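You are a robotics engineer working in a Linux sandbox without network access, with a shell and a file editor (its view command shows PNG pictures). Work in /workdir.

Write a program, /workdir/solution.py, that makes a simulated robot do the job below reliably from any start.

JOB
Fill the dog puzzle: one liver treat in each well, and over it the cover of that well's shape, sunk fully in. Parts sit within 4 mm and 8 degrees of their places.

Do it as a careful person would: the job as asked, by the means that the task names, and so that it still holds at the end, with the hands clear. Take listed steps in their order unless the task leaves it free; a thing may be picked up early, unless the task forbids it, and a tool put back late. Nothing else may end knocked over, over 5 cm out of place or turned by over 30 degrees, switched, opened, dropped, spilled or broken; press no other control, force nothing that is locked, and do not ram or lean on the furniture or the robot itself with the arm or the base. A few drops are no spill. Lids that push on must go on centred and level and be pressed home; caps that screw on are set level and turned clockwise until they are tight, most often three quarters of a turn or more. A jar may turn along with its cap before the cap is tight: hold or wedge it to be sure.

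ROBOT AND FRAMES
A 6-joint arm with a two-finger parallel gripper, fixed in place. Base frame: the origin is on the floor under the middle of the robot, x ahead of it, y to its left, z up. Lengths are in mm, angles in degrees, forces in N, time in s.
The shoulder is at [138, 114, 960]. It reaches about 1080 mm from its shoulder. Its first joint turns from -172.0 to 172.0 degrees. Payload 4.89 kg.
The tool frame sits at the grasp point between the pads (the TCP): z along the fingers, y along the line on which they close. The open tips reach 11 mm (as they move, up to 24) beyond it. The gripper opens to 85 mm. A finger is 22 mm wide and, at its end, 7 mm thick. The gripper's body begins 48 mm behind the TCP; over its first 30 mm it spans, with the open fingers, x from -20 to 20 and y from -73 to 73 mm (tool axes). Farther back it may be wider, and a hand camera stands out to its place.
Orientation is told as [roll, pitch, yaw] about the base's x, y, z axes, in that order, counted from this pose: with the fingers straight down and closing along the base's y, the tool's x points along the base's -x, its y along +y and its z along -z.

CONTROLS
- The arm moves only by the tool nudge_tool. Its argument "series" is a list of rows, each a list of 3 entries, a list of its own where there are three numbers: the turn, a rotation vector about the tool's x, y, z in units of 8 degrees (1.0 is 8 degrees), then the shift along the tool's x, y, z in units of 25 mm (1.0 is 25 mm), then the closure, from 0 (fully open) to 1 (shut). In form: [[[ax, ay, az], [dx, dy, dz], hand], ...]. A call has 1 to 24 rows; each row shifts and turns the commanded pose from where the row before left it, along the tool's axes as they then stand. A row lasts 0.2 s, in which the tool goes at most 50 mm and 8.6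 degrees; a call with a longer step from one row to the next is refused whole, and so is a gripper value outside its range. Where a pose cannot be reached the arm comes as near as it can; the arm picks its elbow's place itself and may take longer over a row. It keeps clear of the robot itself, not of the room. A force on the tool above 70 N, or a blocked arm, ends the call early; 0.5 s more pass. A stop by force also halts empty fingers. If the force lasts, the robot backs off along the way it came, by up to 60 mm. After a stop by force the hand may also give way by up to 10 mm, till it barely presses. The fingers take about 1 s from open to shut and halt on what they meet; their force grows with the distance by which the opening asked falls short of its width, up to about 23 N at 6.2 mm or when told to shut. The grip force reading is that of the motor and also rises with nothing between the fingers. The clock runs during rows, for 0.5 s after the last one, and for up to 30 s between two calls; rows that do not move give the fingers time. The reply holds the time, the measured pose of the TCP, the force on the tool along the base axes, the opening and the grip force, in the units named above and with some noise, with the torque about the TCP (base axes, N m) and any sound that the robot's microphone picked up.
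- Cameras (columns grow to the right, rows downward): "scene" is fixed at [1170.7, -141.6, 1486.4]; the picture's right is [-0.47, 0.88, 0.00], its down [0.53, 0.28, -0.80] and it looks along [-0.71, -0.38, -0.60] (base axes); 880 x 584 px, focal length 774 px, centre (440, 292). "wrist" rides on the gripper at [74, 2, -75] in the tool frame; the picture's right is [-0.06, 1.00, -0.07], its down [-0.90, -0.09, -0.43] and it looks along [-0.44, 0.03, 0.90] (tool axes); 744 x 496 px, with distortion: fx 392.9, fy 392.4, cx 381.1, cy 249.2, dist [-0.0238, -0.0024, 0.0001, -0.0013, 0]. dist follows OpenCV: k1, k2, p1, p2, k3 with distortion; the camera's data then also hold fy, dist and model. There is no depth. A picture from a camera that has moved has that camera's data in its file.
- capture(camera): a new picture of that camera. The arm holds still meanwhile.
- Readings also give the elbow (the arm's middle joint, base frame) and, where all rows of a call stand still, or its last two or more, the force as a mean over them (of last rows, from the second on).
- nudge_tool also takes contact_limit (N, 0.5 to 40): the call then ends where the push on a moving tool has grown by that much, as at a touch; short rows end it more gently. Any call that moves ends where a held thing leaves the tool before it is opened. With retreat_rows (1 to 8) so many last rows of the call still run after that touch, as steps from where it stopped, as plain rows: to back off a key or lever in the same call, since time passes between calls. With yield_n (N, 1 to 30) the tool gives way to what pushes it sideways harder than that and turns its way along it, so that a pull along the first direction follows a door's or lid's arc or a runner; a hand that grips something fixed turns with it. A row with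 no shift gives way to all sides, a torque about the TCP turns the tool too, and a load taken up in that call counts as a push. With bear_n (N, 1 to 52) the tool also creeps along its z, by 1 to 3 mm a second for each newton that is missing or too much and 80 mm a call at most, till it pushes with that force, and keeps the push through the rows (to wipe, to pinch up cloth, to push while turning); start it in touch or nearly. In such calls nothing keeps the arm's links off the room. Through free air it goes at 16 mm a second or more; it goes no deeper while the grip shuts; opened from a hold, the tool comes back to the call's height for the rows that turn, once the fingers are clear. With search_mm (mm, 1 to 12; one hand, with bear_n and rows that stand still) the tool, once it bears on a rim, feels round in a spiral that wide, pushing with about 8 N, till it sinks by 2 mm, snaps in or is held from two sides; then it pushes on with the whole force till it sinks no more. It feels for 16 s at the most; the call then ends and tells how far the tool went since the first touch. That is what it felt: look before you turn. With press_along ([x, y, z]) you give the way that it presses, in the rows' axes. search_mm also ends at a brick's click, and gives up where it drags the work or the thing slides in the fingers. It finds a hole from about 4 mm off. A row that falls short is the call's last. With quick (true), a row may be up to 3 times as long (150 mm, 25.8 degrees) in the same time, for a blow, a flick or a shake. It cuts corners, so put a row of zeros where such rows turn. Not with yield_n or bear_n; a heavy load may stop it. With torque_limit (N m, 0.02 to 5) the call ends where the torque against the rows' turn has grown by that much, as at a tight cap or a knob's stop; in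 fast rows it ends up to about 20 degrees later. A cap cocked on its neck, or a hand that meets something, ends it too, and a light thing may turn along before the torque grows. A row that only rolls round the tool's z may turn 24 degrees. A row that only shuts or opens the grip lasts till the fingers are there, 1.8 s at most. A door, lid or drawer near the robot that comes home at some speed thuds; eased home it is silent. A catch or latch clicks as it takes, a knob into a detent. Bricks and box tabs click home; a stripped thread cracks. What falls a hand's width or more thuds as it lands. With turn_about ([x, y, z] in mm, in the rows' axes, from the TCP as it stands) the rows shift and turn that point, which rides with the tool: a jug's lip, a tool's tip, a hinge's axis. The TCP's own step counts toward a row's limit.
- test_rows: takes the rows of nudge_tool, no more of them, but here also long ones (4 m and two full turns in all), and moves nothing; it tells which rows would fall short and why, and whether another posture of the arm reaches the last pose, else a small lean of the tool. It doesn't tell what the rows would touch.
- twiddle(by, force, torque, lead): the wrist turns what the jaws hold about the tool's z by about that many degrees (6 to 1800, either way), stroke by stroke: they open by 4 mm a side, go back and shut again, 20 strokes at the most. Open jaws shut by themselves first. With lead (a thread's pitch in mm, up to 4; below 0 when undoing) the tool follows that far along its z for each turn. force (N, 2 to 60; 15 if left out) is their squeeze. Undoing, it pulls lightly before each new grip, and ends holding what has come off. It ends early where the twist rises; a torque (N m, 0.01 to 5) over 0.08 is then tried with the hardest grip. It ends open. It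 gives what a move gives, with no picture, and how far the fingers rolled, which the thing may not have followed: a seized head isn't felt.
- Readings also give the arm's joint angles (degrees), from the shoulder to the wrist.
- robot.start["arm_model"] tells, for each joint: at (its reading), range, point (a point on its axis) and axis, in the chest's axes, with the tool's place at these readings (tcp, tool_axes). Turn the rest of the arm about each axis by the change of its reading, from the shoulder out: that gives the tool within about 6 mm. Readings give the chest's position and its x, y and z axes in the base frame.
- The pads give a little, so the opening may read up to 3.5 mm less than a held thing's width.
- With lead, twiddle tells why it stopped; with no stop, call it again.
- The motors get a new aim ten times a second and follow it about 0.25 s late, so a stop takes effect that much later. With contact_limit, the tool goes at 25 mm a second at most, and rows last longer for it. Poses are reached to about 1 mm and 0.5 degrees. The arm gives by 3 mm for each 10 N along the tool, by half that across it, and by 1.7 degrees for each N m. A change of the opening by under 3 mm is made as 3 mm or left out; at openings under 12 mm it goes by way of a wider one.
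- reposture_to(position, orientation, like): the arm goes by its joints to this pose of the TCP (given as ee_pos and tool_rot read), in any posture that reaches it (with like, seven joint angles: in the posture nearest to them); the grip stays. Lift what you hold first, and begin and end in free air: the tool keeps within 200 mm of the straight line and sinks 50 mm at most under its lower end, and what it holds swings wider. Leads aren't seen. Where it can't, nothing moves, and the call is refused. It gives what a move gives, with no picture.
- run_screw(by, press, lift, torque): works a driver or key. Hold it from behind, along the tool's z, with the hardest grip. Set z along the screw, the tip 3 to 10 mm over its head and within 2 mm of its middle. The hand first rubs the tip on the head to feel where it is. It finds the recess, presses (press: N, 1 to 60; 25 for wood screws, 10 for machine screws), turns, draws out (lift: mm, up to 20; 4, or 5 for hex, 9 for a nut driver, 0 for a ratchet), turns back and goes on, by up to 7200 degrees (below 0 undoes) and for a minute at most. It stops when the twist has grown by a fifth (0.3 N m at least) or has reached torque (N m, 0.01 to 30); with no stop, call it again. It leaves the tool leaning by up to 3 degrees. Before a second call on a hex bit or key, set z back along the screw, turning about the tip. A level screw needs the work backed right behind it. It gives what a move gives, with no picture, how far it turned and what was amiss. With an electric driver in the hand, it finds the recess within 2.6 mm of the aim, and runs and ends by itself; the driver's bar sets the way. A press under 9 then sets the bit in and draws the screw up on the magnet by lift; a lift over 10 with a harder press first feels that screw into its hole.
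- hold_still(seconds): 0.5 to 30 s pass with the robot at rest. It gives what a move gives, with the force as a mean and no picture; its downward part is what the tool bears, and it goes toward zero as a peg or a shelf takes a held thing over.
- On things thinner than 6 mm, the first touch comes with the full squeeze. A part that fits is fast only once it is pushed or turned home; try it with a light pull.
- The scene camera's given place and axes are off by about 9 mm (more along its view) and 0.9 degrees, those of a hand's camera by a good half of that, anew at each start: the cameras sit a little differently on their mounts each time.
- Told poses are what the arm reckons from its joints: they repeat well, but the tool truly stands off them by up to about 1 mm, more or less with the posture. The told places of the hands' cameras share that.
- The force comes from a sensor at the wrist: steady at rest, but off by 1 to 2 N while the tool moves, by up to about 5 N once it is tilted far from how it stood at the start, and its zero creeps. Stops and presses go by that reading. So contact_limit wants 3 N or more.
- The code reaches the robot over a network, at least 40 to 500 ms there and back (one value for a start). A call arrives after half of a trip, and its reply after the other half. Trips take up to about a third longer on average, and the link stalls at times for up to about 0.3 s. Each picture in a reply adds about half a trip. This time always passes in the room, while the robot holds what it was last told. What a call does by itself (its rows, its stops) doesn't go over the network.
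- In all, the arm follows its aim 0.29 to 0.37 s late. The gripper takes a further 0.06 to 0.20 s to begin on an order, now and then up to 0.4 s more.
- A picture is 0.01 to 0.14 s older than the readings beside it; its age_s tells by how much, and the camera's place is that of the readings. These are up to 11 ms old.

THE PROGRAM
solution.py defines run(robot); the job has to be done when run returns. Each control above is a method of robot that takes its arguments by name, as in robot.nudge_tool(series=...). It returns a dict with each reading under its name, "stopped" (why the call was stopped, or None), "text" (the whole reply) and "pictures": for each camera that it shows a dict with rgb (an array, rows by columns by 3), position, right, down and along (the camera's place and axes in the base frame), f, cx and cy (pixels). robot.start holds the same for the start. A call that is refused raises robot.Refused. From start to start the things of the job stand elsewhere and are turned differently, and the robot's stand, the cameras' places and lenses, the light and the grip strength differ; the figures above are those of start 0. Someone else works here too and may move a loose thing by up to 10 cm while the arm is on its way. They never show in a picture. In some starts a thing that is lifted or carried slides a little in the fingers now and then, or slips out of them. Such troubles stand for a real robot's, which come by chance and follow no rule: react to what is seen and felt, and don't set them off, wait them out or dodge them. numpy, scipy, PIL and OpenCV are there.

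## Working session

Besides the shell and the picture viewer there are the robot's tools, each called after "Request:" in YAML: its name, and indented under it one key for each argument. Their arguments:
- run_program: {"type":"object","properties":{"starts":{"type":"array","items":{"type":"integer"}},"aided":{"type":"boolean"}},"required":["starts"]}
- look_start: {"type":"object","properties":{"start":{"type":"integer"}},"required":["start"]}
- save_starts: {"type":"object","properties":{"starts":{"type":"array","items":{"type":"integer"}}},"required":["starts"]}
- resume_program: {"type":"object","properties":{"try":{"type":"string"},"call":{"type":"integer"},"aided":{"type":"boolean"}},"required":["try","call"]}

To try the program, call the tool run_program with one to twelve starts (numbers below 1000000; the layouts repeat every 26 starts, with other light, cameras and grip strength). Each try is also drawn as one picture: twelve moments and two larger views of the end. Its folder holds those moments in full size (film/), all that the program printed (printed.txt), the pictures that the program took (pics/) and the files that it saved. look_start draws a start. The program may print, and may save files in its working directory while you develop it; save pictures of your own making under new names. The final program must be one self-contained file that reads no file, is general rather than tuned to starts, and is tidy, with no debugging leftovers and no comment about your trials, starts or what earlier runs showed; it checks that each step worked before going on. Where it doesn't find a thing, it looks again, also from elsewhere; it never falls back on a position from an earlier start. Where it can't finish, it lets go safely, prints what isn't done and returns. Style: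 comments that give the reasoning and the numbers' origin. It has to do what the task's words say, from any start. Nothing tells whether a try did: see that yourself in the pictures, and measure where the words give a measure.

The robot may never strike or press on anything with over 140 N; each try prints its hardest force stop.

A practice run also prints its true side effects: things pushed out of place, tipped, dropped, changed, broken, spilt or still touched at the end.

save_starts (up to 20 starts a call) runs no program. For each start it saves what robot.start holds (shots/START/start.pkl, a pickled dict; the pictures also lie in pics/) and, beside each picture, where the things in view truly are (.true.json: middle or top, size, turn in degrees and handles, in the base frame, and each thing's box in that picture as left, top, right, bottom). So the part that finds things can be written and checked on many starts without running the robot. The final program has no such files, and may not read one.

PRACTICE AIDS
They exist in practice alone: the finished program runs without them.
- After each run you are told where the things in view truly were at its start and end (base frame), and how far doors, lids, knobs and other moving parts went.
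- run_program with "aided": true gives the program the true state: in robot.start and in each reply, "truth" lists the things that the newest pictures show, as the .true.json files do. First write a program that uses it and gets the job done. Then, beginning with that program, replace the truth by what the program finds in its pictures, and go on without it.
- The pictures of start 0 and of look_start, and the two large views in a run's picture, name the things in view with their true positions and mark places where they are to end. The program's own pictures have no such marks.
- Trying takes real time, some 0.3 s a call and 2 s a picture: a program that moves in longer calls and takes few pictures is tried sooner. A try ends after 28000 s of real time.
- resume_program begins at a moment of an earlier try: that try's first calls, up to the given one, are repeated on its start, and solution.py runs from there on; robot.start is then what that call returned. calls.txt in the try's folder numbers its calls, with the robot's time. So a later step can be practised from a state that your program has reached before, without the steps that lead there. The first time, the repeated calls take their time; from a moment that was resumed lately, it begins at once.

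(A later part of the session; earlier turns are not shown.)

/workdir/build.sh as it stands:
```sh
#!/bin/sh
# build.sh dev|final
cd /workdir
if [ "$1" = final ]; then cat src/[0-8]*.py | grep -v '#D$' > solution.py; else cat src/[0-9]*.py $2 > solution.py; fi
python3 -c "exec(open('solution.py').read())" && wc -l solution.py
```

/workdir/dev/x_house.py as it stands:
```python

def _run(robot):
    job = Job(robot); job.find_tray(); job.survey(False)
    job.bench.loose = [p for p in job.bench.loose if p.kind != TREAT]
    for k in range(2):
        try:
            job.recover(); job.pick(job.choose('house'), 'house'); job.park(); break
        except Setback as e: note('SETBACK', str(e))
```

```bash
cd /workdir && cat src/50_arm.py src/60_plan.py
```

```text
# ----------------------------------------------------------------------------------------------
# The arm.
# ----------------------------------------------------------------------------------------------
DOWN = np.diag([-1.0, 1.0, -1.0])   # the tool's axes at roll, pitch and yaw zero
X, Y = np.eye(3)[:2]
WIDE = 85.0
CAMERA = np.array([86, 0, -90])     # the middle of the hand camera's body, in the tool frame


class Setback(Exception):
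    """A step did not work out; the hand is made safe and the step is tried anew."""


class Kinematics:
    """The arm's joints in closed form, elbow up: much of the work lies at the end of its reach,
    so that thousands of poses have to be weighed."""

    def __init__(self, start):
        model = start["arm_model"]
        point, axis = np.array(model["point"]), np.array(model["axis"])
        side = axis[1]
        self.base = point[0] + start["chest position"]
        self.upper = np.linalg.norm(np.cross(point[3] - point[1], side))
        self.fore = np.linalg.norm(np.cross(point[4] - point[3], side))
        self.offset = (point[5] - point[0]) @ side
        self.wrist = abs((point[6] - point[5]) @ axis[5])
        self.hand = (np.array(model["tcp"]) - point[5]) @ axis[6]
        # Keep off the stops, the straight elbow and the straight wrist.
        self.limits = np.delete(model["range"], 2, axis=0) + [3, -3]
        self.limits[2, 0], self.limits[4] = 9, (25, 155)

    def joints(self, T):
        """The six joint angles for a pose of the tool, or None if it is out of reach."""
        x, y, z = T[:3, :3].T
        p = T[:3, 3] - self.hand * z - self.base
        radius = np.hypot(p[0], p[1])
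        if radius < 2 * self.offset:
            return None
        pan = np.arctan2(p[1], p[0]) - np.arcsin(self.offset / radius)
        out = np.array([np.cos(pan), np.sin(pan), 0])
        pitch = np.arctan2(z @ out, -z[2])
        link = out * np.cos(pitch) + UP * np.sin(pitch)
        a, h = (p - self.wrist * link) @ out, p[2] - self.wrist * link[2]
        c = (a * a + h * h - self.upper ** 2 - self.fore ** 2) / (2 * self.upper * self.fore)
        if abs(c) > 1:
            return None
        elbow = np.arccos(c)
        lift = np.arctan2(a, h) - np.arctan2(self.fore * np.sin(elbow), self.upper + self.fore * c)
        q = np.degrees([pan, lift, elbow, lift + elbow + pitch,
                        np.arccos(np.clip(z[1] * out[0] - z[0] * out[1], -1, 1)),
                        np.arctan2(link @ y, -link @ x)])
        return q if np.all((q >= self.limits[:, 0]) & (q <= self.limits[:, 1])) else None

    def chain(self, q):
        """The tool's pose at these joint angles, and points along the forearm and the wrist."""
        pan, lift, elbow, wrist, swing, roll = np.radians(q)
        out = np.array([np.cos(pan), np.sin(pan), 0])
        side = np.array([-out[1], out[0], 0])
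        pitch = wrist - lift - elbow
        link = out * np.cos(pitch) + UP * np.sin(pitch)
        z = side * np.cos(swing) + (out * np.sin(pitch) - UP * np.cos(pitch)) * np.sin(swing)
        x = -link * np.cos(roll) - np.cross(z, link) * np.sin(roll)
        forearm = self.fore * (out * np.sin(lift + elbow) + UP * np.cos(lift + elbow))
        first = self.base + self.upper * (out * np.sin(lift) + UP * np.cos(lift)) + forearm
        second = first + self.offset * side
        tool = pose(second + self.wrist * link + self.hand * z,
                    np.column_stack([x, np.cross(z, x), z]))
        return tool, np.array([first - forearm / 3, first, (first + second) / 2, second])

    def outward(self, T):
        return unit((T[:3, 3] - self.base) * [1, 1, 0])


@lru_cache(maxsize=None)
def hand_shape(opening):
    """The hand in the tool frame as (points, radii): points on the fingers, balls for the rest."""
    inner, tip = opening / 2, tip_reach(opening)
    knuckle = max(63 + opening / 10, inner + 32)
    back = np.array([(11, inner, tip), (11, inner + 7.5, tip), (12, inner + 17, tip - 20),
                     (14, inner + 26, tip - 40), (20, inner + 28, tip - 46),
                     (14, knuckle, tip - 58), (14, knuckle, tip - 70)])
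    back = np.vstack([np.linspace(a, b, 4) for a, b in zip(back, back[1:])])
    fingers = np.vstack([back * [x, y, 1] for x in np.linspace(-1, 1, 5) for y in (1, -1)])
    # The gripper's body, the force sensor and the last joint; the plug box; the camera.
    balls = np.array([(0, 0, -88, 44), (0, 0, -135, 44), (0, 0, -185, 44), (0, 0, -245, 55),
                      (-42, 0, -86, 30), (*CAMERA, 26)])
    return np.vstack([fingers, balls[:, :3]]), np.r_[np.zeros(len(fingers)), balls[:, 3]]


def between(A, B, share):
    return pose(A[:3, 3] + share * (B[:3, 3] - A[:3, 3]),
                turn(share * turn_of(B[:3, :3] @ A[:3, :3].T)) @ A[:3, :3])


def paced(route):
    """Poses along route(0 to 1), a row apart, that speed up and slow down over three rows."""
    shares = np.linspace(0, 1, 41)
    poses = [route(share) for share in shares]
    # A row may go 50 mm and 8.6 degrees; the rest is left for the route's bends.
    effort = np.cumsum([0] + [max(np.divide(gap(a, b), (42, 7.2)))
                              for a, b in zip(poses, poses[1:])])
    count = int(effort[-1]) + 4
    speed = np.minimum(1, np.minimum(np.arange(1, count + 1), np.arange(count, 0, -1)) / 4)
    return [route(share)
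            for share in np.interp(np.cumsum(speed) / speed.sum() * effort[-1], effort, shares)]


class Arm:
    def __init__(self, robot):
        self.robot, self.reading = robot, robot.start
        self.kinematics = Kinematics(robot.start)
        self.aim = self.pose            # rows count from the commanded pose, which isn't told
        self.closure = 0.0

    @property
    def pose(self):
        rotation = Rotation.from_euler("xyz", self.reading["tool_rot"], degrees=True).as_matrix()
        return pose(self.reading["ee_pos"], rotation @ DOWN)

    @property
    def joints(self):
        return np.delete(self.reading["joint angles"], 2)

    @property
    def opening(self):
        return self.reading["opening"]

    @property
    def gripping(self):
        """Empty fingers come to within a millimetre of the opening asked, and bear no force."""
        short = self.opening - WIDE * (1 - self.closure)
        return self.opening > 8 and (short > 1.2 or self.reading["gripper_force"] > 0.6)

    def follow(self, path, **options):
        """Go through the poses, one a row. Returns why that was cut short, or None."""
        for first in range(0, len(path), 24):
            rows = []
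            for T in path[first:first + 24]:
                step, self.aim = inverse(self.aim) @ T, T
                rows.append([(turn_of(step[:3, :3]) / 8).tolist(), (step[:3, 3] / 25).tolist(),
                             self.closure])
            try:
                self.reading = self.robot.nudge_tool(series=rows, **options)
            except self.robot.Refused as refusal:
                self.aim = self.pose
                raise Setback(f"a move was refused ({refusal})")
            if self.reading["stopped"] or "bear_n" in options:
                self.aim = self.pose
                return self.reading["stopped"]
        # The joints stick by some 0.5 mm, at random: only a lasting difference is taken over.
        self.aim = between(self.aim, self.pose, 0.25 if gap(self.aim, self.pose)[0] < 4 else 1)
        return None

    def glide(self, route):
        stopped = self.follow(paced(route))
        if stopped:
            raise Setback(stopped.split(";")[0])

    def lower(self, goal, last, force=4.0):
        """Go to the goal, but stop at a touch; returns whether there was one. From goal + last it
        goes straight, at 10 mm/s: a stop comes 0.3 s late, and so the push stays under 10 N."""
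        start, above = self.aim, shifted(goal, last)
        count = int(max(np.divide(gap(start, above), (5, 4)))) + 1
        slow = int(np.linalg.norm(last) / 2)
        path = [between(start, above, (k + 1) / count) for k in range(count)]
        path += [between(above, goal, (k + 1) / slow) for k in range(slow)]
        stopped = self.follow(path, contact_limit=force)
        if stopped and "force" not in stopped:
            raise Setback(stopped.split(";")[0])
        return bool(stopped)

    def press(self, force, **options):
        """Bear straight down."""
        down = (-self.aim[2, :3]).tolist()
        self.follow([self.aim] * 8, bear_n=force, press_along=down, **options)

    def grip(self, opening):
        self.closure = float(np.clip(1 - opening / WIDE, 0, 1))
        if self.follow([self.aim]):     # cut short: the fingers are still on their way
            self.follow([self.aim])

    def pinch(self, width, span):
        """Hold food with 1.5 to 4 N, well under the 7 N that dent it. The jaws may drive on with
        20 N once they are a millimetre short, so no step asks for much less than they reached
        before. They make no step under 3 mm, and therefore open in between."""
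        asked = width - 1.0         # the pads take up 0.3 of this
        for _ in range(8):
            self.grip(span + 3)
            note("shut", self.opening - width, self.reading["gripper_force"], self.reading["ft_force"])  #D
            self.grip(asked)
            note("shut", self.opening - width, self.reading["gripper_force"], self.reading["ft_force"])  #D
            if self.reading["gripper_force"] >= 1.5:
                return
            asked = min(asked - 0.04, self.opening - 0.6)


# ----------------------------------------------------------------------------------------------
# Planning. Choices are weighed by a cost in which one point is about one degree of lean.
# ----------------------------------------------------------------------------------------------
LIFT = 18.0         # the first stretch up from a grasp, which is gone straight
STANDOFF = 62.0     # from so far behind a grasp, the camera sees the part past the fingers
SPARE = 8.0         # by how much the fingers are wider than a part that they go over
RELEASE = 1.5       # the same when they let a treat go: so close, they guide it as it falls
REGRASP = 35.0      # the cost of setting a part down on the way and taking it anew
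LEANS = (-75, -65, -55, *range(-48, 49, 6), 55, 65, 75)

# A way to take a part: the tool in the part's frame, and the width that the fingers have to go
# over; the part in the tool's frame once it is held, and its width between the pads then.
Grip = namedtuple("Grip", "cost tool span held width")


def leaning(yaw, lean):
    """Tool axes, leaned about the closing line. Positive leans bring the camera side up."""
    return turn(yaw * UP) @ DOWN @ turn(lean * Y)


def lean_cost(lean):
    """With the camera side down, the camera sees less and comes near things."""
    return 0.5 * lean if lean > 0 else -0.8 * lean


def pads_at(yaw, lean, height, width, aside=0.0):
    """The tool's pose with the pads on the z axis and their lowest corner at the given height.
    The more they lean, the nearer that corner comes to the axis, to keep them across it."""
    side = -1 if lean >= 0 else 1
    corner = np.array([11 * side, 0, tip_reach(width)])
    offset = 11 * side * max(0, 1 - abs(lean) / 35) + aside
    return pose(leaning(yaw, 0) @ X * offset + height * UP, leaning(yaw, lean)) @ pose(-corner)


def treat_grips(scale, deep):
    """Just below its rounded top edges, so that it can be let far down into the pit; deeper if
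    that has failed. Where room is short also off its middle, or askew: the pads turn it square
    from 12 degrees, and from 36 on they hold it by two edges."""
    for lean, yaw, aside, askew in product(LEANS, range(0, 360, 90), (0, 4, -4, 7, -7),
                                           (0, 12, -12, 36, -36, 45)):
        span = GRIP * scale * abs(turn(askew * UP)[0]).sum()
        width, kept = (span, askew) if abs(askew) > 12 else (GRIP * scale, 0)
        depth = (6 if deep or askew or aside else 3.3) + 4 * min(1, abs(lean) / 30)
        tool = pads_at(yaw, lean, GRIP * scale - depth, width, aside)
        yield Grip(lean_cost(lean) + abs(aside) ** 3 / 14 + 0.9 * abs(askew),
                   yawed(askew) @ tool, span, inverse(yawed(kept) @ tool), width)


def knob_grips(scale):
    """By the knob, down to just over the plate."""
    for lean, yaw in product(LEANS, range(0, 360, 10)):
        tool = pads_at(yaw, lean, PLATE * scale + 2.5, GRIP * scale)
        yield Grip(lean_cost(lean), tool, GRIP * scale, inverse(tool), GRIP * scale)


def plate_grips(kind, scale):
    """Across the plate, for turning over a cover that has fallen on its knob. The hand can lean
    by 60 degrees when it sets it down, and from another 65 the cover falls flat by itself."""
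    rim = (RIM[kind].points - PLAY * RIM[kind].normals) * scale
    for yaw in range(0, 360, 5):
        along, across, _ = (rim @ leaning(yaw, 0)).T
        ends = [along[side * across > (side * across).max() - 0.5] for side in (1, -1)]
        low, high = max(end.min() for end in ends), min(end.max() for end in ends)
        skew, width = max(0, low - high), np.ptp(across)
        if skew < width / 4:        # the pads bear nearly opposite each other
            middle = leaning(yaw, 0) @ [low + high, across.max() + across.min(), -PLATE * scale] / 2
            for lean, depth in product(range(0, 181, 6), (14, 8)):
                back = tip_reach(width) - depth - skew / 2
                tool = pose(middle, leaning(yaw, lean)) @ pose(-back * UP)
                cost = 60 + skew - depth + 0.3 * lean + 1.5 * np.clip(lean - 108, 0, 20)
                yield Grip(cost, tool, width + 2, inverse(tool), width)


@lru_cache(maxsize=None)
def grips(kind, scale, deep):
    if kind == TREAT:
        return list(treat_grips(scale, deep))
    return [*knob_grips(scale), *plate_grips(kind, scale)]


def cheapest(options, further_cost):
    """The best of (cost, choice) pairs. The further cost is reckoned only while it can matter."""
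    best = (np.inf, None)
    for cost, choice in sorted(options, key=lambda option: option[0]):
        if cost >= best[0]:
            break
        best = min(best, (cost + further_cost(choice), choice), key=lambda option: option[0])
    return best


class Planner:
    def __init__(self, arm, bench):
        self.arm, self.bench, self.kinematics = arm, bench, arm.kinematics
        self.failed = []            # poses of the tool at which taking or setting down went wrong

    def body(self, T, opening, held=None):
        """Hand, wrist, forearm and what is held, at a pose of the tool: (points, radii)."""
        points, radii = hand_shape(round(opening))
        pieces, q = [(apply(T, points), radii)], self.kinematics.joints(T)
        if q is not None:
            pieces.append((self.kinematics.chain(q)[1], np.array([45.0, 62, 50, 62])))
        if held:
            pieces.append((apply(T, held.skin), np.zeros(len(held.skin))))
        return join(pieces)

    def strain(self, T):
        """The cost of a posture from which the tool can also rise a little."""
        both = [self.kinematics.joints(T)]
        if both[0] is not None:
            both.append(self.kinematics.joints(shifted(T, LIFT * UP)))
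        if both[-1] is None:
            return np.inf
        return (0.6 * max(0, 26 - min(q[2] for q in both)) + max(0, abs(both[0][5]) - 166)
                + 0.3 * angle(T[:3, 2], -UP) + 0.015 * abs(both[0][5] - self.arm.joints[5]))

    def risk(self, T, opening):
        """The cost of coming near things. Poses are known to about a millimetre."""
        points, radii = self.body(T, opening)
        clearance = (self.bench.distance(points) - radii).min()
        # The wrist (the large balls) is modelled only roughly, and so stays well up.
        if clearance < 0.8 or points[radii > 45, 2].min() < self.bench.table + 150:
            return np.inf
        return 2.5 * max(0, 5 - clearance) ** 2 + 1.5 * self.bench.trespass(points, radii)

    def shunned(self, T):
        return sum(40 * np.less(gap(T, other), (12, 25)).all() for other in self.failed)

    def failures_at(self, part):
        return sum(np.linalg.norm((apply(T, 20 * UP) - part.middle)[:2]) < 16 for T in self.failed)

    def above(self, T, opening, held=None):
        """The pose raised clear of everything, and drawn in as far as the reach asks."""
        points, radii = self.body(T, opening, held)
        T = shifted(T, UP * max(0, self.bench.ceiling - (points[:, 2] - radii).min()))
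        for pull in range(0, 120, 3):
            drawn = shifted(T, -pull * self.kinematics.outward(T))
            if self.kinematics.joints(drawn) is not None:
                return drawn
        return T

    def delivery(self, held, width, well, near=None):
        """(cost, pose of the tool) for letting the held part go in that well."""
        seat, options = self.bench.seat(held.kind, well).pose, []
        # A cover that the camera sees nearly edge-on can't be measured in the fingers.
        slant = angle(CAMERA - held.middle, held.pose[:3, 2])
        edge_on = 0 if held.kind == TREAT else 2 * max(0, slant - 55)
        for yaw in range(0, 360, PERIOD[held.kind]):
            T, drop = seat @ yawed(yaw) @ inverse(held.pose), 0
            if near is not None and gap(T, near)[1] > 40:
                continue
            if held.kind == TREAT:
                # The fingers don't fit into the pit, but mostly into the step above it. They go
                # down till they all but touch: the farther the treat falls, the more it bounces.
                drops = np.arange(6, 34, 0.5)
                tips = apply(T, hand_shape(round(width + RELEASE))[0])
                tips = tips[tips[:, 2] < tips[:, 2].min() + 12]
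                room = self.bench.tray_distance(tips + drops[:, None, None] * UP).min(1)
                drop = drops[np.argmax(room > (1.1 if near is None else 0.4))] - 0.4
                T = shifted(T, drop * UP)
            change = 0 if near is None else gap(T, near)[1]
            options.append((self.strain(T) + 1.5 * max(0, drop - 8) + 0.2 * change + edge_on, T))
        clear = 10 * (held.kind == TREAT)     # the fingertips' room in the step is settled above
        return cheapest(options, lambda T: self.risk(shifted(T, clear * UP), width + SPARE))

    def free_spot(self):
        """An empty place on the board, within easy reach."""
        bench = self.bench
        spots = level_grid(bench.on_tray(0, 0, TRAY_HEIGHT)[:3, 3], 300, 10).reshape(-1, 3)
        room = [-bench.off_board(spots) + 12, bench.tray_distance(spots + 3 * UP) - 5]
        room += [part.distance(spots + 3 * UP) for part in bench.loose]
        far = np.linalg.norm((spots - self.kinematics.base)[:, :2], axis=1)
        merit = (np.minimum(np.min(room, axis=0), 55) - 0.15 * np.maximum(far - 830, 0)
                 - 0.01 * np.linalg.norm(spots - self.arm.pose[:3, 3], axis=1))
        return spots[np.argmax(merit)]

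    def parking(self, held):
        """The tool's pose for setting the held part down, as level as may be; or None."""
        if self.bench.board is None:
            return None
        options, skin, spot = [], held.skin, self.free_spot()
        for lean in np.arange(-30, 70, 3):
            R = leaning(0, lean)
            tilt = angle(R @ held.pose[:3, 2], UP)
            foot = (R @ held.middle) * [1, 1, 0] + (skin @ R[2]).min() * UP
            options += [(1.5 * tilt, (yaw, pose(-foot, R))) for yaw in range(0, 360, 20)]

        def tool(choice):
            return pose(spot) @ yawed(choice[0]) @ choice[1]

        def further_cost(choice):
            T = tool(choice)
            cost = self.strain(T) + self.shunned(T)
            if cost < np.inf:
                cost += self.risk(shifted(T, 2 * UP), self.arm.opening + SPARE)
            return cost

        choice = cheapest(options, further_cost)[1]
        return choice and tool(choice)

    def grasp(self, part, well):
        """The best grip for taking the part to that well, or None."""
        onward = {}

        def further_cost(grip):
            T, key = part.pose @ grip.tool, grip.held.tobytes()
            cost = self.strain(T) if T[2, 2] < -0.3 else np.inf
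            if cost < np.inf:
                cost += self.risk(T, grip.span + SPARE)
            if cost == np.inf:
                return cost
            if key not in onward:
                held = Part(part.kind, grip.held, part.scale)
                onward[key] = self.delivery(held, grip.width, well)[0]
            return (cost + min(onward[key], REGRASP) + self.shunned(T)
                    + 1.5 * self.bench.trespass(*self.body(T @ pose(-STANDOFF * UP), grip.span)))

        options = grips(part.kind, part.scale, deep=self.failures_at(part) > 0)
        return cheapest([(grip.cost, grip) for grip in options], further_cost)[1]

    def viewpoint(self, mount, target, distance, radius, sight, held, like=None, roll=None):
        """A pose from which the camera sees a ball round the target, past the tray: as far as may
        be along the given line of sight, with the hand turned like a given pose or to a roll."""
        ray = mount.ray(np.degrees(np.arcsin(radius / distance)))
        tilts = [np.eye(3)]
        tilts += [turn(lean * axis) for lean in (10, 20, 32, 45, 58) for axis in ring(8)]
        upright = [leaning(yaw, 0) for yaw in range(0, 360, 15)]
        if like is not None:
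            upright.append(like[:3, :3])
        options, beside = [], not self.bench.over_tray(target, margin=3)
        for R, stretch in product((tilt @ R for tilt in tilts for R in upright),
                                  (1, 1.2, 1.5, 2.5)):
            T = pose(target - R @ (mount.true[:3, 3] + ray * distance * stretch), R)
            q = self.kinematics.joints(T)
            if q is not None:
                cost = (angle(R @ ray, sight) + 60 * (stretch - 1) + 0.3 * max(0, 26 - q[2])
                        + 0.05 * abs(q - self.arm.joints).max())
                cost += 0 if like is None else 0.6 * gap(T, like)[1]
                cost += 0 if roll is None else 0.5 * abs(q[5] - roll)
                options.append((cost, T))

        def further_cost(T):
            points, radii = self.body(T, self.arm.opening, held)
            if (points[:, 2] - radii).min() < self.bench.ceiling:
                return np.inf
            rays = toward(target + 15 * ring(12), (T @ mount.true)[:3, 3], self.bench.tray[2, 3])
            hidden = beside * self.bench.over_tray(rays, margin=2).mean()
            return 2 * self.bench.trespass(points, radii) + 100 * hidden

        return cheapest(options, further_cost)[1]

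    def route(self, goal, held=None):
        """A way between two raised poses. It follows the joints, so it stays within their ranges,
        and it bulges upward and inward as far as is needed to stay high and in the yard."""
        first, last = self.arm.joints, self.kinematics.joints(goal)
        if last is None:
            raise Setback("a pose is out of reach")

        def bulged(lift, pull):
            def route(share):
                T = self.kinematics.chain(first + share * (last - first))[0]
                bulge = np.sin(np.pi / 2 * min(1, 3 * share, 3 - 3 * share))
                return shifted(T, bulge * (lift * UP - pull * self.kinematics.outward(T)))
            return route

        def fault(route):
            measures = []
            for T in map(route, np.linspace(0, 1, 25)):
                points, radii = self.body(T, self.arm.opening, held)
                measures.append((3 * max(0, self.bench.ceiling - 3 - (points[:, 2] - radii).min()),
                                 self.bench.trespass(points, radii),
                                 100 * (self.kinematics.joints(T) is None)))
            allowed = np.linspace(measures[0], measures[-1], len(measures))
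            return 20 * np.maximum(measures - allowed, 0).max(0).sum()

        options = [(lift + 0.5 * pull, bulged(lift, pull))
                   for lift in (0, 15, 35, 70, 120) for pull in (0, 25, 60, 120, 200)]
        return cheapest(options, fault)[1]
```

```bash
cd /workdir && cat src/70_job.py
```

```text
# ----------------------------------------------------------------------------------------------
# The job.
# ----------------------------------------------------------------------------------------------
TABLE_HEIGHT = 760.0    # of a usual table: only a level on which to flatten the first pictures
SUNK = 3.5              # mm; after a touch the hand backs off by up to 2.5, and the rim is at 7.8
TRIES = 14              # for each part


class Job:
    def __init__(self, robot):
        self.robot, self.arm = robot, Arm(robot)
        self.home = self.arm.pose
        self.mount = Mount(self.home, robot.start["pictures"]["wrist"])
        self.bench = Bench(self.arm.kinematics.base)
        self.plan = Planner(self.arm, self.bench)
        self.calibrated = False
        self.first_views = []       # those of the calibration, kept till the first survey
        self.surveyed = False       # cleared whenever something is not where it was thought to be
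        self.held = None            # the part in the fingers, posed in the tool frame
        self.width = None           # its width between the pads
        self.origin = None          # the tool's pose when it took that part

    # ---- Moving and looking

    def rise(self, at_least=0.0):
        """Straight up, and then also inward if the reach asks for it."""
        start = self.arm.aim
        top = self.plan.above(shifted(start, at_least * UP), self.arm.opening, self.held)
        height = top[2, 3] - start[2, 3]
        if height > 4:
            straight = min(LIFT / height, 0.7)
            self.arm.glide(lambda share: between(shifted(start, share * height * UP),
                                                 shifted(top, (share - 1) * height * UP),
                                                 max(0, share - straight) / (1 - straight)))

    def travel(self, goal):
        self.rise()
        if self.bench.trespass(*self.plan.body(goal, self.arm.opening)) > 15: note("out", self.bench.trespass(*self.plan.body(goal, self.arm.opening)), goal)  #D
        self.arm.glide(self.plan.route(goal, self.held))

    def look(self):
        view = View(self.robot.capture(camera="wrist")["pictures"]["wrist"], self.mount,
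                    self.arm.opening)
        if self.held:
            self.follow_held(view)
            view = view.without(apply(view.tool, self.held.skin))
        return view

    def look_at(self, target, distance, radius, sight=-UP, **turned):
        """A picture that shows the target and about radius mm round it."""
        goal = self.plan.viewpoint(self.mount, target, distance, radius, sight, self.held, **turned)
        if goal is None:
            raise Setback("there is nowhere to look from")
        self.travel(goal)
        return self.look()

    def sight(self, left, outward):
        """A line of sight that slants by these slopes, as seen from the robot."""
        away = self.arm.kinematics.outward(self.bench.tray)
        return left * np.cross(UP, away) + outward * away - UP

    # ---- Finding the tray

    def tray_leads(self):
        """Where the tray may be: by the scene camera, and failing that all along the reach."""
        level = TABLE_HEIGHT + BOARD + TRAY_HEIGHT
        scene = View(self.robot.capture(camera="scene")["pictures"]["scene"])
        middle = toward(apply(scene.camera, 1000 * UP)[None], scene.camera[:3, 3], level)[0]
        base = self.arm.kinematics.base * [1, 1, 0] + level * UP
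        ahead = 750 * unit(middle - base)
        return ([T[:3, 3] for _, T, _ in spot_tray(scene, middle, 600, 2)]
                + [base + turn(pan * UP) @ ahead for pan in (0, 25, -25, 50, -50)])

    def find_tray(self):
        """Find and measure the tray, which also serves to calibrate the hand camera."""
        bench = self.bench
        self.mount.true = self.mount.told
        for lead in self.tray_leads():
            bench.tray = pose(lead)
            view = self.look_at(lead, 440, 170, roll=0)
            for _, T, scale in spot_tray(view, lead, 250, 1):
                bench.tray, bench.scale = calibrate([view], T, scale, (8, 6, 4, 3, 2))
            note("spot", agreement([view], tray_edges, bench.tray, bench.scale), bench.tray, self.arm.pose)  #D
            if agreement([view], tray_edges, bench.tray, bench.scale) > FOUND:
                break
            self.mount.true = self.mount.told
        else:
            raise Setback("the puzzle was not found")
        bench.claim_tray()
        views = [view] + [self.look_at(bench.tray[:3, 3], 280, 100, self.sight(*slant), roll=roll)
                          for roll, slant in ((-75, (0.35, 0)), (-150, (0, 0)), (0, (0, 0.45)),
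                                              (75, (-0.35, 0)), (150, (0, -0.1)))]
        T = align_mount(views, bench.tray, bench.scale)
        bench.tray, bench.scale = calibrate(views, T, bench.scale, (10, 8, 6, 4, 3, 2, 2, 2))
        note("tray", bench.tray, bench.scale, [agreement([v], tray_edges, bench.tray, bench.scale) for v in views], inverse(self.mount.told) @ self.mount.true)  #D
        if min(agreement([view], tray_edges, bench.tray, bench.scale) for view in views) < FOUND:
            raise Setback("the views of the puzzle don't agree")
        keep("cal", mount=vars(self.mount).copy(), tray=bench.tray, scale=bench.scale)  #D
        margin = apply(bench.tray, (TRAY.points - 8 * TRAY.normals) * bench.scale)
        bench.wood = np.median([view.colour_at(margin) for view in views], axis=0)
        self.calibrated, self.first_views = True, views

    def follow_tray(self, views):
        """Refit the tray, so that the arm's small errors at this place drop out."""
        bench = self.bench
        T = refine(views, bench.tray_edges, bench.tray, bench.scale, LEVEL)
        newest = refine(views[-1:], bench.tray_edges, T, bench.scale, LEVEL)
        note("track", agreement(views[-1:], bench.tray_edges, newest, bench.scale, least=0.05), inverse(bench.tray) @ T, gap(T, newest))  #D
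        if (agreement(views[-1:], bench.tray_edges, newest, bench.scale, least=0.05) > FOUND
                and gap(T, newest)[0] < 3):
            bench.tray = T
            return
        self.surveyed = False
        views = [self.look_at(bench.tray[:3, 3], 420, 170, self.sight(left, 0))
                 for left in (0.2, -0.2)]
        guesses = [bench.on_tray(x, y) @ yawed(yaw)
                   for x, y, yaw in product((-75, 0, 75), (-75, 0, 75), range(-45, 46, 3))]
        fits = [refine(views, bench.tray_edges, T, bench.scale, LEVEL, reaches=(8, 6, 4, 3, 2, 1))
                for T in slide(views, bench.tray_edges, guesses, bench.scale, 42, keep=4, step=3.5)]
        match, T = max(((agreement(views, bench.tray_edges, T, bench.scale), T) for T in fits),
                       key=lambda fit: fit[0])
        note("refind", match, inverse(bench.tray) @ T)  #D
        if match > FOUND:
            bench.tray = T
            bench.claim_tray()
        raise Setback("the puzzle is not where it was")

    # ---- Finding the parts

    def survey(self, wide):
        """Take stock of the loose parts round the tray, and if asked also farther out."""
        bench = self.bench
        self.arm.grip(WIDE)         # out of the middle of the picture
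        spots = [(-210, 110), (-210, -120), (0, -160), (210, -120), (210, 110), (0, 100)]
        views = [self.look_at(bench.on_tray(x, y, TRAY_HEIGHT)[:3, 3], 360, 150) for x, y in spots]
        first_views, self.first_views = self.first_views, []
        self.follow_tray(views)
        if first_views:     # the tray now shows all over the picture: that settles the lens's roll
            bench.tray, bench.scale = calibrate(first_views + views, bench.tray, bench.scale,
                                                (6, 4, 3, 2, 2))
            keep("cal", mount=vars(self.mount).copy(), tray=bench.tray, scale=bench.scale)  #D
        bench.board = find_board(views, bench) or bench.board
        if wide:
            views += [self.look_at(bench.on_tray(x, y, TRAY_HEIGHT)[:3, 3], 360, 150)
                      for x, y in ring(8)[:, :2] * [400, 290]]
        bench.loose = [part for part in find_parts(views, bench)
                       if part.kind != TREAT or not bench.well_of(part)]
        if self.origin is None:     # where a part falls to later on, there need not be room
            for part in bench.loose:
                if part.match > SURE:
                    bench.claim_part(part)
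        note("survey", wide, bench.board, *[(p.kind[:3], p.match, truth(p.kind, p.pose, p.scale)[5:]) for p in bench.loose])  #D
        keep("survey", count=len(views), tray=bench.tray, board=bench.board, covered=set(bench.covered))  #D
        self.surveyed = True

    def look_into(self, well, like=None):
        """Look straight into a well, and note whether it holds a treat."""
        bench = self.bench
        view = self.look_at(bench.on_tray(*WELLS[well])[:3, 3], 185, 33, like=like)
        self.follow_tray([view])
        bench.filled.discard(well)
        if treat_contrast(view, bench.seat(TREAT, well)) > TREAT_SHOWS:
            bench.filled.add(well)
        note("pit", well, treat_contrast(view, bench.seat(TREAT, well)), truth(TREAT, bench.seat(TREAT, well).pose, bench.scale))  #D
        keep("pit", well=well, tray=bench.tray, filled=well in bench.filled)  #D
        return view

    def examine(self, part, views):
        """The part's pose by close-up pictures; one more is taken if they leave a doubt."""
        bench, kind = self.bench, part.kind
        shown = telling_views(views, part, bench)
        eye, point = shown[-1].camera[:3, 3], part.middle
        usual = stances(kind, eye, point, bench) + [part.pose]
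        fit = locate(kind, shown, usual, bench)
        doubtful = (fit.match < (SURE if len(views) < 3 else FOUND)
                    or (len(shown) == 1 and (len(views) > 1 or self.plan.failures_at(part))))
        if doubtful and tint_of(shown[-1:], part, bench) > TINTED:
            views.append(self.look_at(point, 200, 50, self.sight(0.45 * (-1) ** len(views), 0.2)))
            shown = telling_views(views, part, bench)
            fit = locate(kind, shown, usual, bench, radius=15)
            fallen = odd_stances(kind, eye, point, bench)
            odd = locate(kind, shown, fallen, bench, radius=18, step=2)
            note("odd", fit.match, odd.match, odd.pose)  #D
            fit = odd if bench.credit(odd) > bench.credit(fit) + 0.04 else fit
        newest = agreement(shown[-1:], edges_of(kind), fit.pose, fit.scale)
        note("part", kind, fit.match, newest, tint_of(shown[-1:], fit, bench), fit.pose, truth(kind, fit.pose, fit.scale), len(shown), len(views))  #D
        keep("part", kind=kind, count=len(views), pose=fit.pose, before=part.pose)  #D
        # A faint outline will do where the colour is right and a grip in vain can do no harm.
        tint = tint_of(shown[-1:], fit, bench)
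        least = MAYBE + 0.04 if tint > 0.7 and bench.trespass(fit.middle) < 30 else FOUND
        if min(fit.match, newest + 0.08) < least or tint < TINTED:
            self.surveyed &= part.match < SURE
            raise Setback(f"the {kind} is not where it seemed to be")
        return fit

    def follow_held(self, view):
        """See how the part sits in the fingers. A treat that has slid is better taken anew."""
        before, fit = self.held, locate_held(view, self.held)
        note("held", fit.match, fit.middle - before.middle, turn_of(fit.pose[:3, :3] @ before.pose[:3, :3].T), truth(fit.kind, view.tool @ fit.pose, fit.scale), angle((view.tool @ fit.pose)[:3, 2], UP), self.arm.opening)  #D
        keep("held", kind=fit.kind, before=before.pose, after=fit.pose)  #D
        slid = np.linalg.norm(fit.middle - before.middle)
        if fit.kind == TREAT and (fit.match < FOUND or slid > 2.2):
            raise Setback("the treat has slid in the fingers")
        # A pale cover fades against the tray; then what was seen before counts for more.
        if fit.match > min(SURE, max(0.85 * before.match, MAYBE + 0.05)):
            self.held = fit

    # ---- Taking and leaving

    def choose(self, kind):
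        """The likeliest such part; of the treats first any on the tray, last the hemmed-in."""
        bench = self.bench
        if not (self.surveyed and any(part.kind == kind for part in bench.loose)):
            self.survey(wide=self.surveyed)
            treats = sum(part.kind == TREAT and part.match > SURE for part in bench.loose)
            if kind == TREAT and treats + len(bench.filled) < len(WELLS):
                for well in WELLS:      # one may have fallen into a pit
                    if well not in bench.filled:
                        self.look_into(well)

        def merit(part):
            belief = part.match - 0.002 * bench.trespass(part.middle)
            if kind != TREAT:
                return belief
            room = bench.fixed_distance(part.middle + 24 * ring(12)).min() > 0
            bonus = (part.match > SURE) * (0.2 + 0.2 * room + 0.5 * bench.over_tray(part.middle))
            return belief + bonus - 0.4 * self.plan.failures_at(part)

        return max((part for part in bench.loose if part.kind == kind), key=merit, default=None)

    def pick(self, part, well):
        """Look at the part from close by and lift it. If it can't be got at, it is returned."""
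        bench, arm, plan = self.bench, self.arm, self.plan
        self.rise()
        if abs(arm.opening - GRIP * bench.scale - SPARE) > 3:
            arm.grip(GRIP * bench.scale + SPARE)
        bench.loose.remove(part)
        grip = plan.grasp(part, well)
        views = [self.look_at(part.middle, 190, 45, like=grip and part.pose @ grip.tool)]
        while True:
            part = self.examine(part, views)
            if len(views) > 1 and bench.well_of(part):
                (bench.filled if part.kind == TREAT else bench.covered).add(bench.well_of(part))
                raise Setback(f"the {part.kind} already lies in a well")
            grip = plan.grasp(part, well)
            if grip is None and len(views) == 1:
                views.append(self.look_at(part.middle, 200, 50, self.sight(0.45, 0.2)))
                continue
            if grip is None or len(views) > 6:
                plan.failed.append(pose(part.middle))
                bench.loose.append(part)
                return part
            goal = part.pose @ grip.tool
            top = plan.above(goal @ pose(-STANDOFF * UP), grip.span)
            if len(views) > 1 and np.less(gap(arm.aim, top), (25, 20)).all():
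                break
            self.travel(top)
            views.append(self.look())
        note("grip", grip.cost, grip.width, goal, plan.kinematics.joints(goal), plan.risk(goal, grip.span + SPARE))  #D
        try:
            self.close_on(part, grip)
        except Setback:
            plan.failed.append(goal)
            bench.loose.append(part)
            self.surveyed = False
            raise
        short = apply(inverse(arm.pose), goal[:3, 3]) * [1, 0, 1]       # along the pads
        self.held = Part(part.kind, shifted(grip.held, short), part.scale, match=0)
        self.width, self.origin = grip.width, goal
        self.rise()
        return None

    def make_room(self, part, well):
        """Set the part's nearest neighbour aside, if that may be in the fingers' way."""
        others = [other for other in self.bench.loose if other is not part and other.match > FOUND]
        other = min(others, key=lambda other: other.distance(part.skin).min(), default=None)
        if other and other.distance(part.skin).min() < 35:
            if self.pick(other, well if other.kind == TREAT else other.kind) is None:
                self.park()

    def close_on(self, part, grip):
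        """The fingers come along their own length, so they pass only where they have room."""
        arm, goal = self.arm, part.pose @ grip.tool
        if abs(arm.opening - grip.span - SPARE) > 2:
            arm.grip(grip.span + SPARE)
        touched = arm.lower(goal, -LIFT * goal[:3, 2])
        if touched and gap(arm.pose, goal)[0] > 2:
            raise Setback(f"the fingers met something above the {part.kind}")
        # The arm may stop a millimetre high, which would leave the pads too little of a treat.
        high = arm.pose[2, 3] - goal[2, 3]
        if part.kind == TREAT and high > 0.4 and not touched:
            note("high", high)  #D
            arm.follow([shifted(arm.aim, -high * UP)])
        note("at", arm.pose[:3, 3] - goal[:3, 3], turn_of(arm.pose[:3, :3] @ goal[:3, :3].T))  #D
        if part.kind == TREAT:
            arm.pinch(grip.width, grip.span)
        else:
            arm.grip(0)
            note("shut", arm.opening - grip.width, arm.reading["gripper_force"], arm.reading["ft_force"])  #D
        if not (arm.gripping and 0.7 * grip.width < arm.opening < 1.08 * grip.width):
            arm.grip(max(arm.opening, grip.span) + SPARE)
            raise Setback(f"the fingers missed the {part.kind}")

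    def let_go(self, spare):
        self.arm.grip(self.width + spare)
        note("open", self.arm.opening - self.width, self.arm.reading["gripper_force"])  #D
        if self.arm.opening < self.width + spare / 2:
            self.arm.grip(self.width + spare + 3)
        self.held = None
        self.rise(at_least=60)

    def park(self):
        """Set the held part down on a free spot of the board, or else where it came from."""
        arm, held = self.arm, self.held
        goal = self.plan.parking(held)
        goal = self.origin if goal is None else goal
        note("park", goal)  #D
        try:
            self.travel(self.plan.above(goal, arm.opening, held))
            # A cover is lowered till it touches; a treat is spared that push.
            arm.lower(shifted(goal, UP * (0.5 if held.kind == TREAT else -4)), LIFT * UP)
        except Setback:
            self.plan.failed.append(goal)
            raise
        part = Part(held.kind, arm.pose @ held.pose, held.scale)
        self.bench.loose.append(part)
        self.surveyed &= angle(part.pose[:3, 2], UP) < 20       # else it tips over to somewhere
        self.let_go(SPARE)

    # ---- Filling a well

    def hover(self, well):
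        """Bring the held part over the well; returns the tool's pose for letting it go."""
        cost, goal = self.plan.delivery(self.held, self.width, well)
        note("deliver", well, cost, goal)  #D
        if cost > REGRASP + 5:
            raise Setback("the well can't be reached with this grip")
        views = [self.look_into(well, like=goal)]
        if (well in self.bench.filled) == (self.held.kind == TREAT):
            self.surveyed = False
            raise Setback("the well is not as it was left")
        self.travel(self.plan.above(goal, self.arm.opening, self.held))
        self.follow_tray([self.look()] + views)
        goal = self.plan.delivery(self.held, self.width, well, near=goal)[1]
        if goal is None:
            raise Setback("the well can't be reached with this grip")
        return goal

    def drop_treat(self, well):
        bench, arm = self.bench, self.arm
        goal = self.hover(well)
        if arm.lower(goal, 16 * UP) and gap(arm.pose, goal)[0] > 2:
            if (arm.pose @ self.held.pose)[2, 3] > bench.on_tray(0, 0, RECESS + 1)[2, 3]:
                raise Setback("the treat met something above its pit")
        note("drop", inverse(bench.seat(TREAT, well).pose) @ arm.pose @ self.held.pose)  #D
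        self.let_go(RELEASE)
        self.look()  #D
        self.look_into(well, like=arm.aim)
        note("result", truth(TREAT, bench.seat(TREAT, well).pose, bench.scale))  #D
        keep("after", well=well, tray=bench.tray, kind=TREAT)  #D
        if well not in bench.filled:
            self.surveyed = False
            raise Setback("the treat is not in its pit")

    def sink_cover(self, well):
        """Lower the cover till it rests on the step, and bear on it if it catches. If it stays
        up, aim anew; the second time it is also rubbed round till it sinks."""
        bench, arm = self.bench, self.arm
        for aids in ([{}], [{}, {"search_mm": 3}]):
            goal = self.hover(well)
            arm.lower(shifted(goal, -5 * UP), 16 * UP, force=5)
            note("sink", inverse(bench.seat(well, well).pose) @ arm.pose @ self.held.pose, arm.reading["ft_force"])  #D
            # One that has slid in the fingers is home early; then only its sinking tells.
            sunk = max(goal[2, 3] + SUNK, arm.pose[2, 3] - 0.7 * RECESS)
            for aid in aids:
                if arm.pose[2, 3] > sunk:
                    arm.press(6, **aid)     # what the grip holds even if one edge takes it all
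                    note("pressed", aid, inverse(bench.seat(well, well).pose) @ arm.pose @ self.held.pose, arm.reading["ft_force"])  #D
            if arm.pose[2, 3] < sunk:
                break
        else:
            raise Setback("the cover caught on the rim")
        bench.covered.add(well)
        self.let_go(SPARE)
        keep("after", well=well, tray=bench.tray, kind=well)  #D
        self.check_covers([well], [self.look()])

    def check_covers(self, wells, views):
        """See that these covers are sunk in; where in doubt, by two close looks from the sides."""
        bench = self.bench

        def cover_in(well, views):
            seat = bench.seat(well, well).pose
            fit = locate(well, views, [seat, shifted(seat, RECESS * UP)], bench, radius=6,
                         edges=partial(sunk_edges, name=well))
            note("check", well, len(views), fit.match, tint_of(views, fit, bench), inverse(seat) @ fit.pose, truth(well, seat, bench.scale))  #D
            # An open well has much the same outline, so colour has a say too: the sum is under
            # 0.6 for bare wood, and over 0.75 even for the pale cover.
            return fit.match + tint_of(views, fit, bench) / 2 > 0.67 and bench.well_of(fit)

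        for well in wells:
            if not cover_in(well, views):
                middle = bench.on_tray(*WELLS[well])[:3, 3]
                close = [self.look_at(middle, 210, 60, self.sight(left, 0.1))
                         for left in (0.5, -0.5)]
                self.follow_tray(close)
                if not cover_in(well, close):
                    bench.covered.discard(well)
                    self.surveyed = False
                    raise Setback(f"the {well} cover is not sunk in")

    # ---- The whole

    def recover(self):
        """From any state to an empty hand above the work."""
        if self.held and not self.arm.gripping:
            self.held, self.surveyed = None, False
            self.rise(at_least=60)      # what fell may lie higher than anything did before
        self.rise()
        if self.held:
            self.park()

    def undone(self):
        """The open steps in the leaflet's order: all the treats, then the covers."""
        return ([(TREAT, well) for well in WELLS if well not in self.bench.filled]
                + [(well, well) for well in WELLS if well not in self.bench.covered])

    def step(self, kind, well):
        part = self.choose(kind)
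        if (kind, well) not in self.undone():
            return
        if part is None:
            raise Setback(f"no {kind} was found")
        stuck = self.pick(part, well)
        if stuck:
            self.make_room(stuck, well)
            raise Setback(f"the {kind} could not be got at")
        if kind == TREAT:
            self.drop_treat(well)
        else:
            self.sink_cover(well)

    def work(self):
        """Do the first open step, again and again; a last look decides whether all is done."""
        bench, tries = self.bench, Counter()
        while tries["puzzle"] < 4 and tries["last look"] < 4:
            steps = [(kind, well) for kind, well in self.undone()
                     if tries[kind, well] < TRIES and (kind == TREAT or well in bench.filled)]
            steps.sort(key=lambda step: tries[step] // (TRIES // 2))    # what is stubborn can wait
            step = "puzzle" if not self.calibrated else steps[0] if steps else "last look"
            tries[step] += 1
            try:
                if step == "puzzle":
                    self.find_tray()
                    continue
                self.recover()
                if steps:
                    self.step(*step)
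                    continue
                views = [self.look_at(bench.tray[:3, 3], 290, 110, self.sight(left, 0.1))
                         for left in (0.4, -0.4)]
                self.follow_tray(views)
                self.check_covers(sorted(bench.covered), views)
                return
            except Setback as setback:
                print(f"Setback: {setback}.")
                note("SETBACK", str(setback), self.arm.opening)  #D

    def withdraw(self):
        for _ in range(3):
            try:
                self.recover()
                self.travel(self.home)
                return
            except Setback as setback:
                print(f"Setback: {setback}.")


def run(robot):
    job = Job(robot)
    job.work()
    job.withdraw()
    for kind, well in job.undone():
        print(f"Not done: the {'treat' if kind == TREAT else 'cover'} of the {well} well.")
    if not job.undone():
        print("Done: each well holds a treat and is closed by its cover.")
```

```bash
cd /workdir && cat src/90_debug.py; cat dev/s.sh; cat dev/t_all.py; ./build.sh dev dev/x_house.py
```

```text
# ---- development only
import pickle as _pickle, time as _time, traceback as _tb
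_S = {"n": 0, "truth": [], "keep": [], "clock": 0, "calls": 0, "f": None}
def _fmt(a):
    if isinstance(a, np.ndarray) and a.shape == (4, 4):
        return "<%.1f %.1f %.1f y%.1f t%.1f>" % (*a[:3, 3], np.degrees(np.arctan2(a[1, 0], a[0, 0])), min(angle(a[:3, 2], UP), 180 - angle(a[:3, 2], UP)))
    if isinstance(a, (list, tuple, np.ndarray)): return "[" + " ".join(map(_fmt, a)) + "]"
    if isinstance(a, (float, np.floating)): return "%.2f" % a
    return str(a)
def note(*a):
    print("%4.0f c%d p%d" % (_S["clock"], _S["calls"], _S["n"]), *map(_fmt, a), file=_S["f"], flush=True)
def keep(tag, **kw): _S["keep"].append(dict(tag=tag, n=_S["n"], **kw))
def truth(kind, T, scale):
    mid = apply(T, np.array([0, {"heart": -1.9, "house": 3.45}.get(kind, 0), 8 if kind == TREAT else 15]) * scale)
    c = [t for t in _S["truth"] if t["name"] in ("liver " + kind, kind + " cover")]
    if not c: return ""
    t = min(c, key=lambda t: np.linalg.norm(t["centre"] - mid)); p = PERIOD[kind]
    return "TRUE " + _fmt(np.round(t["centre"] - mid, 1)) + " dy%.0f t%s" % (0 if kind == "round" else (t["yaw"] - np.degrees(np.arctan2(T[1, 0], T[0, 0])) + p / 2) % p - p / 2, t["tilt"])
class _Proxy:
    def __init__(self, robot): self.r = robot; self.start = robot.start; self.Refused = robot.Refused; self.last = robot.start
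    def nudge_tool(self, **kw):
        r = self.last = self.r.nudge_tool(**kw); _S["clock"] = r["clock"]; _S["calls"] += 1
        if r["stopped"] and "as much as was asked" not in r["stopped"]: note("STOP", r["stopped"], r["ee_pos"], r["opening"])
        return r
    def capture(self, **kw):
        r = self.r.capture(**kw); _S["n"] += 1; _S["calls"] += 1; _S["truth"] = r.get("truth", [])
        p = dict(r["pictures"][kw["camera"]]); p["rgb"] = cv2.imencode(".png", p["rgb"])[1]
        keep("pic", pic=p, truth=_S["truth"], opening=self.last["opening"]); return {"pictures": r["pictures"]}
_run = run
def run(robot):
    _S["f"] = open("log.txt", "w"); t0 = _time.time()
    try: _run(_Proxy(robot))
    except Exception: note("CRASH", _tb.format_exc()); print(_tb.format_exc()[-400:])
    note("END", _time.time() - t0, _time.process_time()); _pickle.dump(_S["keep"], open("keep.pkl", "wb"))
#!/bin/sh
# short digest of runs
for r in "$@"; do echo "== $r"; grep -hE "^ *[0-9]+ c[0-9]+ p[0-9]+ (FALL|pressed|SETBACK|odd|END|CRASH|refind|grip ([6-9][0-9]|1[0-9][0-9])\.)" /workdir/runs/$r/log.txt | sed 's/^ *[0-9]* //; s/SETBACK/!/; s/\(\.[0-9]\)0 /\1 /g' | cut -c1-90; echo drops $(grep -hE " (drop|result) " /workdir/runs/$r/log.txt | awk '$4=="drop"{printf "%s:",$7} $4=="result"{printf "%s,%s ",$(NF-1),$NF}'); echo sinks $(grep -h " sink " /workdir/runs/$r/log.txt | awk '{printf "%s ",$7}'); done
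exec(open('/workdir/dev/lib.py').read())
from multiprocessing import Pool
def one(r):
    K,b,get=loadrun(r); recal(K,b,get); P={k['n']:k for k in K if k['tag']=='pic'}
    k=[k for k in K if k['tag']=='survey'][0]
    b.tray=k['tray']; b.board=k.get('board'); b.covered=set()
    ns=range(k['n']-k['count']+1,k['n']+1); V=[get(n)[1] for n in ns]
    T=[t for n in ns for t in P[n]['truth']]; good={};bad=[]
    for p in find_parts(V,b):
        d=min([np.linalg.norm((t['centre']-p.middle)[:2]) for t in T if t['name'] in ('liver '+p.kind,p.kind+' cover')]+[99])
        if d<10: good.setdefault(p.kind,[]).append(p.match)
        elif p.match>.3: bad.append('%s%d'%(p.kind[:3],100*p.match))
    return ' '.join([r[9:],'T%d:%d'%(len(good.get(TREAT,[])),100*min(good.get(TREAT,[0])))]+['%s%d'%(k[:3],100*max(good.get(k,[0]))) for k in WELLS if max(good.get(k,[0]))<.55]+['|']+bad)
R=[r[0] for r in pickle.load(open('hue.pkl','rb'))]
with Pool(2) as p:
    for x in p.imap(one,sys.argv[1:] or R): print(x,flush=True)
1942 solution.py
```

```bash
cd /workdir && ./build.sh dev dev/x_house.py && tail -12 solution.py && ls runs | tail -5
```

```text
1942 solution.py
    _S["f"] = open("log.txt", "w"); t0 = _time.time()
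    try: _run(_Proxy(robot))
    except Exception: note("CRASH", _tb.format_exc()); print(_tb.format_exc()[-400:])
    note("END", _time.time() - t0, _time.process_time()); _pickle.dump(_S["keep"], open("keep.pkl", "wb"))

def _run(robot):
    job = Job(robot); job.find_tray(); job.survey(False)
    job.bench.loose = [p for p in job.bench.loose if p.kind != TREAT]
    for k in range(2):
        try:
            job.recover(); job.pick(job.choose('house'), 'house'); job.park(); break
        except Setback as e: note('SETBACK', str(e))
042_start15
042_start16
042_start17
042_start18
043_start13
```

Request:
run_program:
  starts: [13]
  aided: true

```text
start 13: the program ran to its end; ended at 96 s after 38 calls; force stops 0; side effects: none; picture: runs/044_start13/film.png
truly, at the start (base frame, mm): dog puzzle middle [438.0, -710.0, 791.0], turned 175.0 degrees; liver treat middle [707.0, -703.0, 771.0], turned -91.0 degrees; liver treat middle [505.0, -576.0, 783.0], turned -141.0 degrees; liver treat middle [355.0, -529.0, 783.0], turned 161.0 degrees; liver treat middle [183.0, -720.0, 771.0], turned -119.0 degrees; liver treat middle [450.0, -525.0, 783.0], turned -21.0 degrees; liver treat middle [333.0, -496.0, 771.0], turned 7.0 degrees; bone cover middle [177.0, -533.0, 779.0], turned 80.0 degrees; heart cover middle [582.0, -491.0, 779.0], turned 81.0 degrees; house cover middle [410.0, -819.0, 779.0], turned 97.0 degrees; square cover middle [595.0, -787.0, 790.0], turned 148.0 degrees; round cover middle [254.0, -618.0, 790.0], turned -21.0 degrees; hexagon cover middle [711.0, -615.0, 779.0], turned 93.0 degrees; orange half middle [-9.0, -648.0, 789.0], turned -106.0 degrees; orange half middle [54.0, -666.0, 789.0], turned -106.0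 degrees; fruit plate middle [17.0, -675.0, 774.0], turned -106.0 degrees
truly, at the end (base frame, mm): dog puzzle middle [438.0, -710.0, 791.0], turned 175.0 degrees; liver treat middle [707.0, -703.0, 771.0], turned -91.0 degrees; liver treat middle [505.0, -576.0, 783.0], turned -141.0 degrees; liver treat middle [355.0, -529.0, 783.0], turned 161.0 degrees; liver treat middle [183.0, -720.0, 771.0], turned -119.0 degrees; liver treat middle [450.0, -525.0, 783.0], turned -21.0 degrees; liver treat middle [333.0, -496.0, 771.0], turned 7.0 degrees; bone cover middle [177.0, -533.0, 779.0], turned 80.0 degrees; heart cover middle [582.0, -491.0, 779.0], turned 81.0 degrees; house cover middle [244.0, -730.0, 790.0], turned 80.0 degrees; square cover middle [595.0, -787.0, 790.0], turned 148.0 degrees; round cover middle [254.0, -618.0, 790.0], turned -21.0 degrees; hexagon cover middle [711.0, -615.0, 779.0], turned 93.0 degrees; orange half middle [54.0, -666.0, 789.0], turned -106.0 degrees; treat board middle [443.0, -657.0, 769.0], turned 175.0 degrees; orange half middle [7.0, -712.0, 789.0], turned -106.0 degrees
truly, parts that move: wire bail turns from 0 (shut) to 115 (open) degrees: 0 at the start, 0 to 0 on the way, 0 at the end
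```

```bash
cd /workdir && cut -c1-400 runs/044_start13/log.txt
```

```text
   6 c3 p2 spot 0.84 <433.2 -711.0 810.0 y174.7 t0.0> <407.1 -709.2 1155.1 y105.2 t0.1>
  28 c13 p7 tray <437.6 -709.8 808.4 y174.6 t0.0> 1.02 [0.84 0.87 0.86 0.87 0.84 0.87] <2.8 -3.5 4.5 y0.3 t0.5>
  47 c26 p13 track 0.86 <-0.0 -0.1 0.0 y0.3 t0.0> [0.69 0.32]
  47 c26 p13 survey False [<442.0 -660.0 774.7 y174.9 t0.0> [234.00 136.00]] [bon 0.74 [-0.40 -0.10 -1.60] dy-0 t0] [hea 0.70 [0.60 0.10 -0.30] dy0 t0] [squ 0.69 [0.60 -0.40 -0.80] dy-0 t0] [rou 0.68 [0.70 -0.00 -0.80] dy0 t0] [hou 0.63 [0.20 -0.90 -0.30] dy0 t0] [hex 0.62 [0.60 -0.50 -2.40] dy1 t0] [tre 0.86 [0.70 -0.30 0.10] dy-2 t0] [tre 0.85 [0.80 0.00 0.10] dy-0 t0] [tre 0.82 [0.40 0.20 0.00]
  74 c29 p14 part house 0.75 0.75 0.94 <413.5 -817.8 764.5 y97.2 t0.3> TRUE [-0.10 -0.70 -0.80] dy-0 t0 1 1
  78 c31 p15 part house 0.70 0.58 0.93 <413.4 -818.1 764.2 y97.3 t1.0> TRUE [0.00 -0.70 -0.50] dy-0 t0 2 2
  78 c31 p15 grip 9.60 16.28 <414.0 -816.0 804.6 y77.3 t13.0> [-73.44 61.34 50.04 122.64 96.45 28.66] 7.36
  84 c32 p15 at [0.34 0.14 0.22] [0.01 -0.18 -0.05]
  85 c33 p15 shut -0.28 37.40 [0.70 -0.30 -0.10]
  86 c34 p15 park <248.2 -728.8 815.5 y60.0 t12.0>
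  94 c37 p15 open 8.12 0.00
  96 c38 p15 END 104.98 28.81
```

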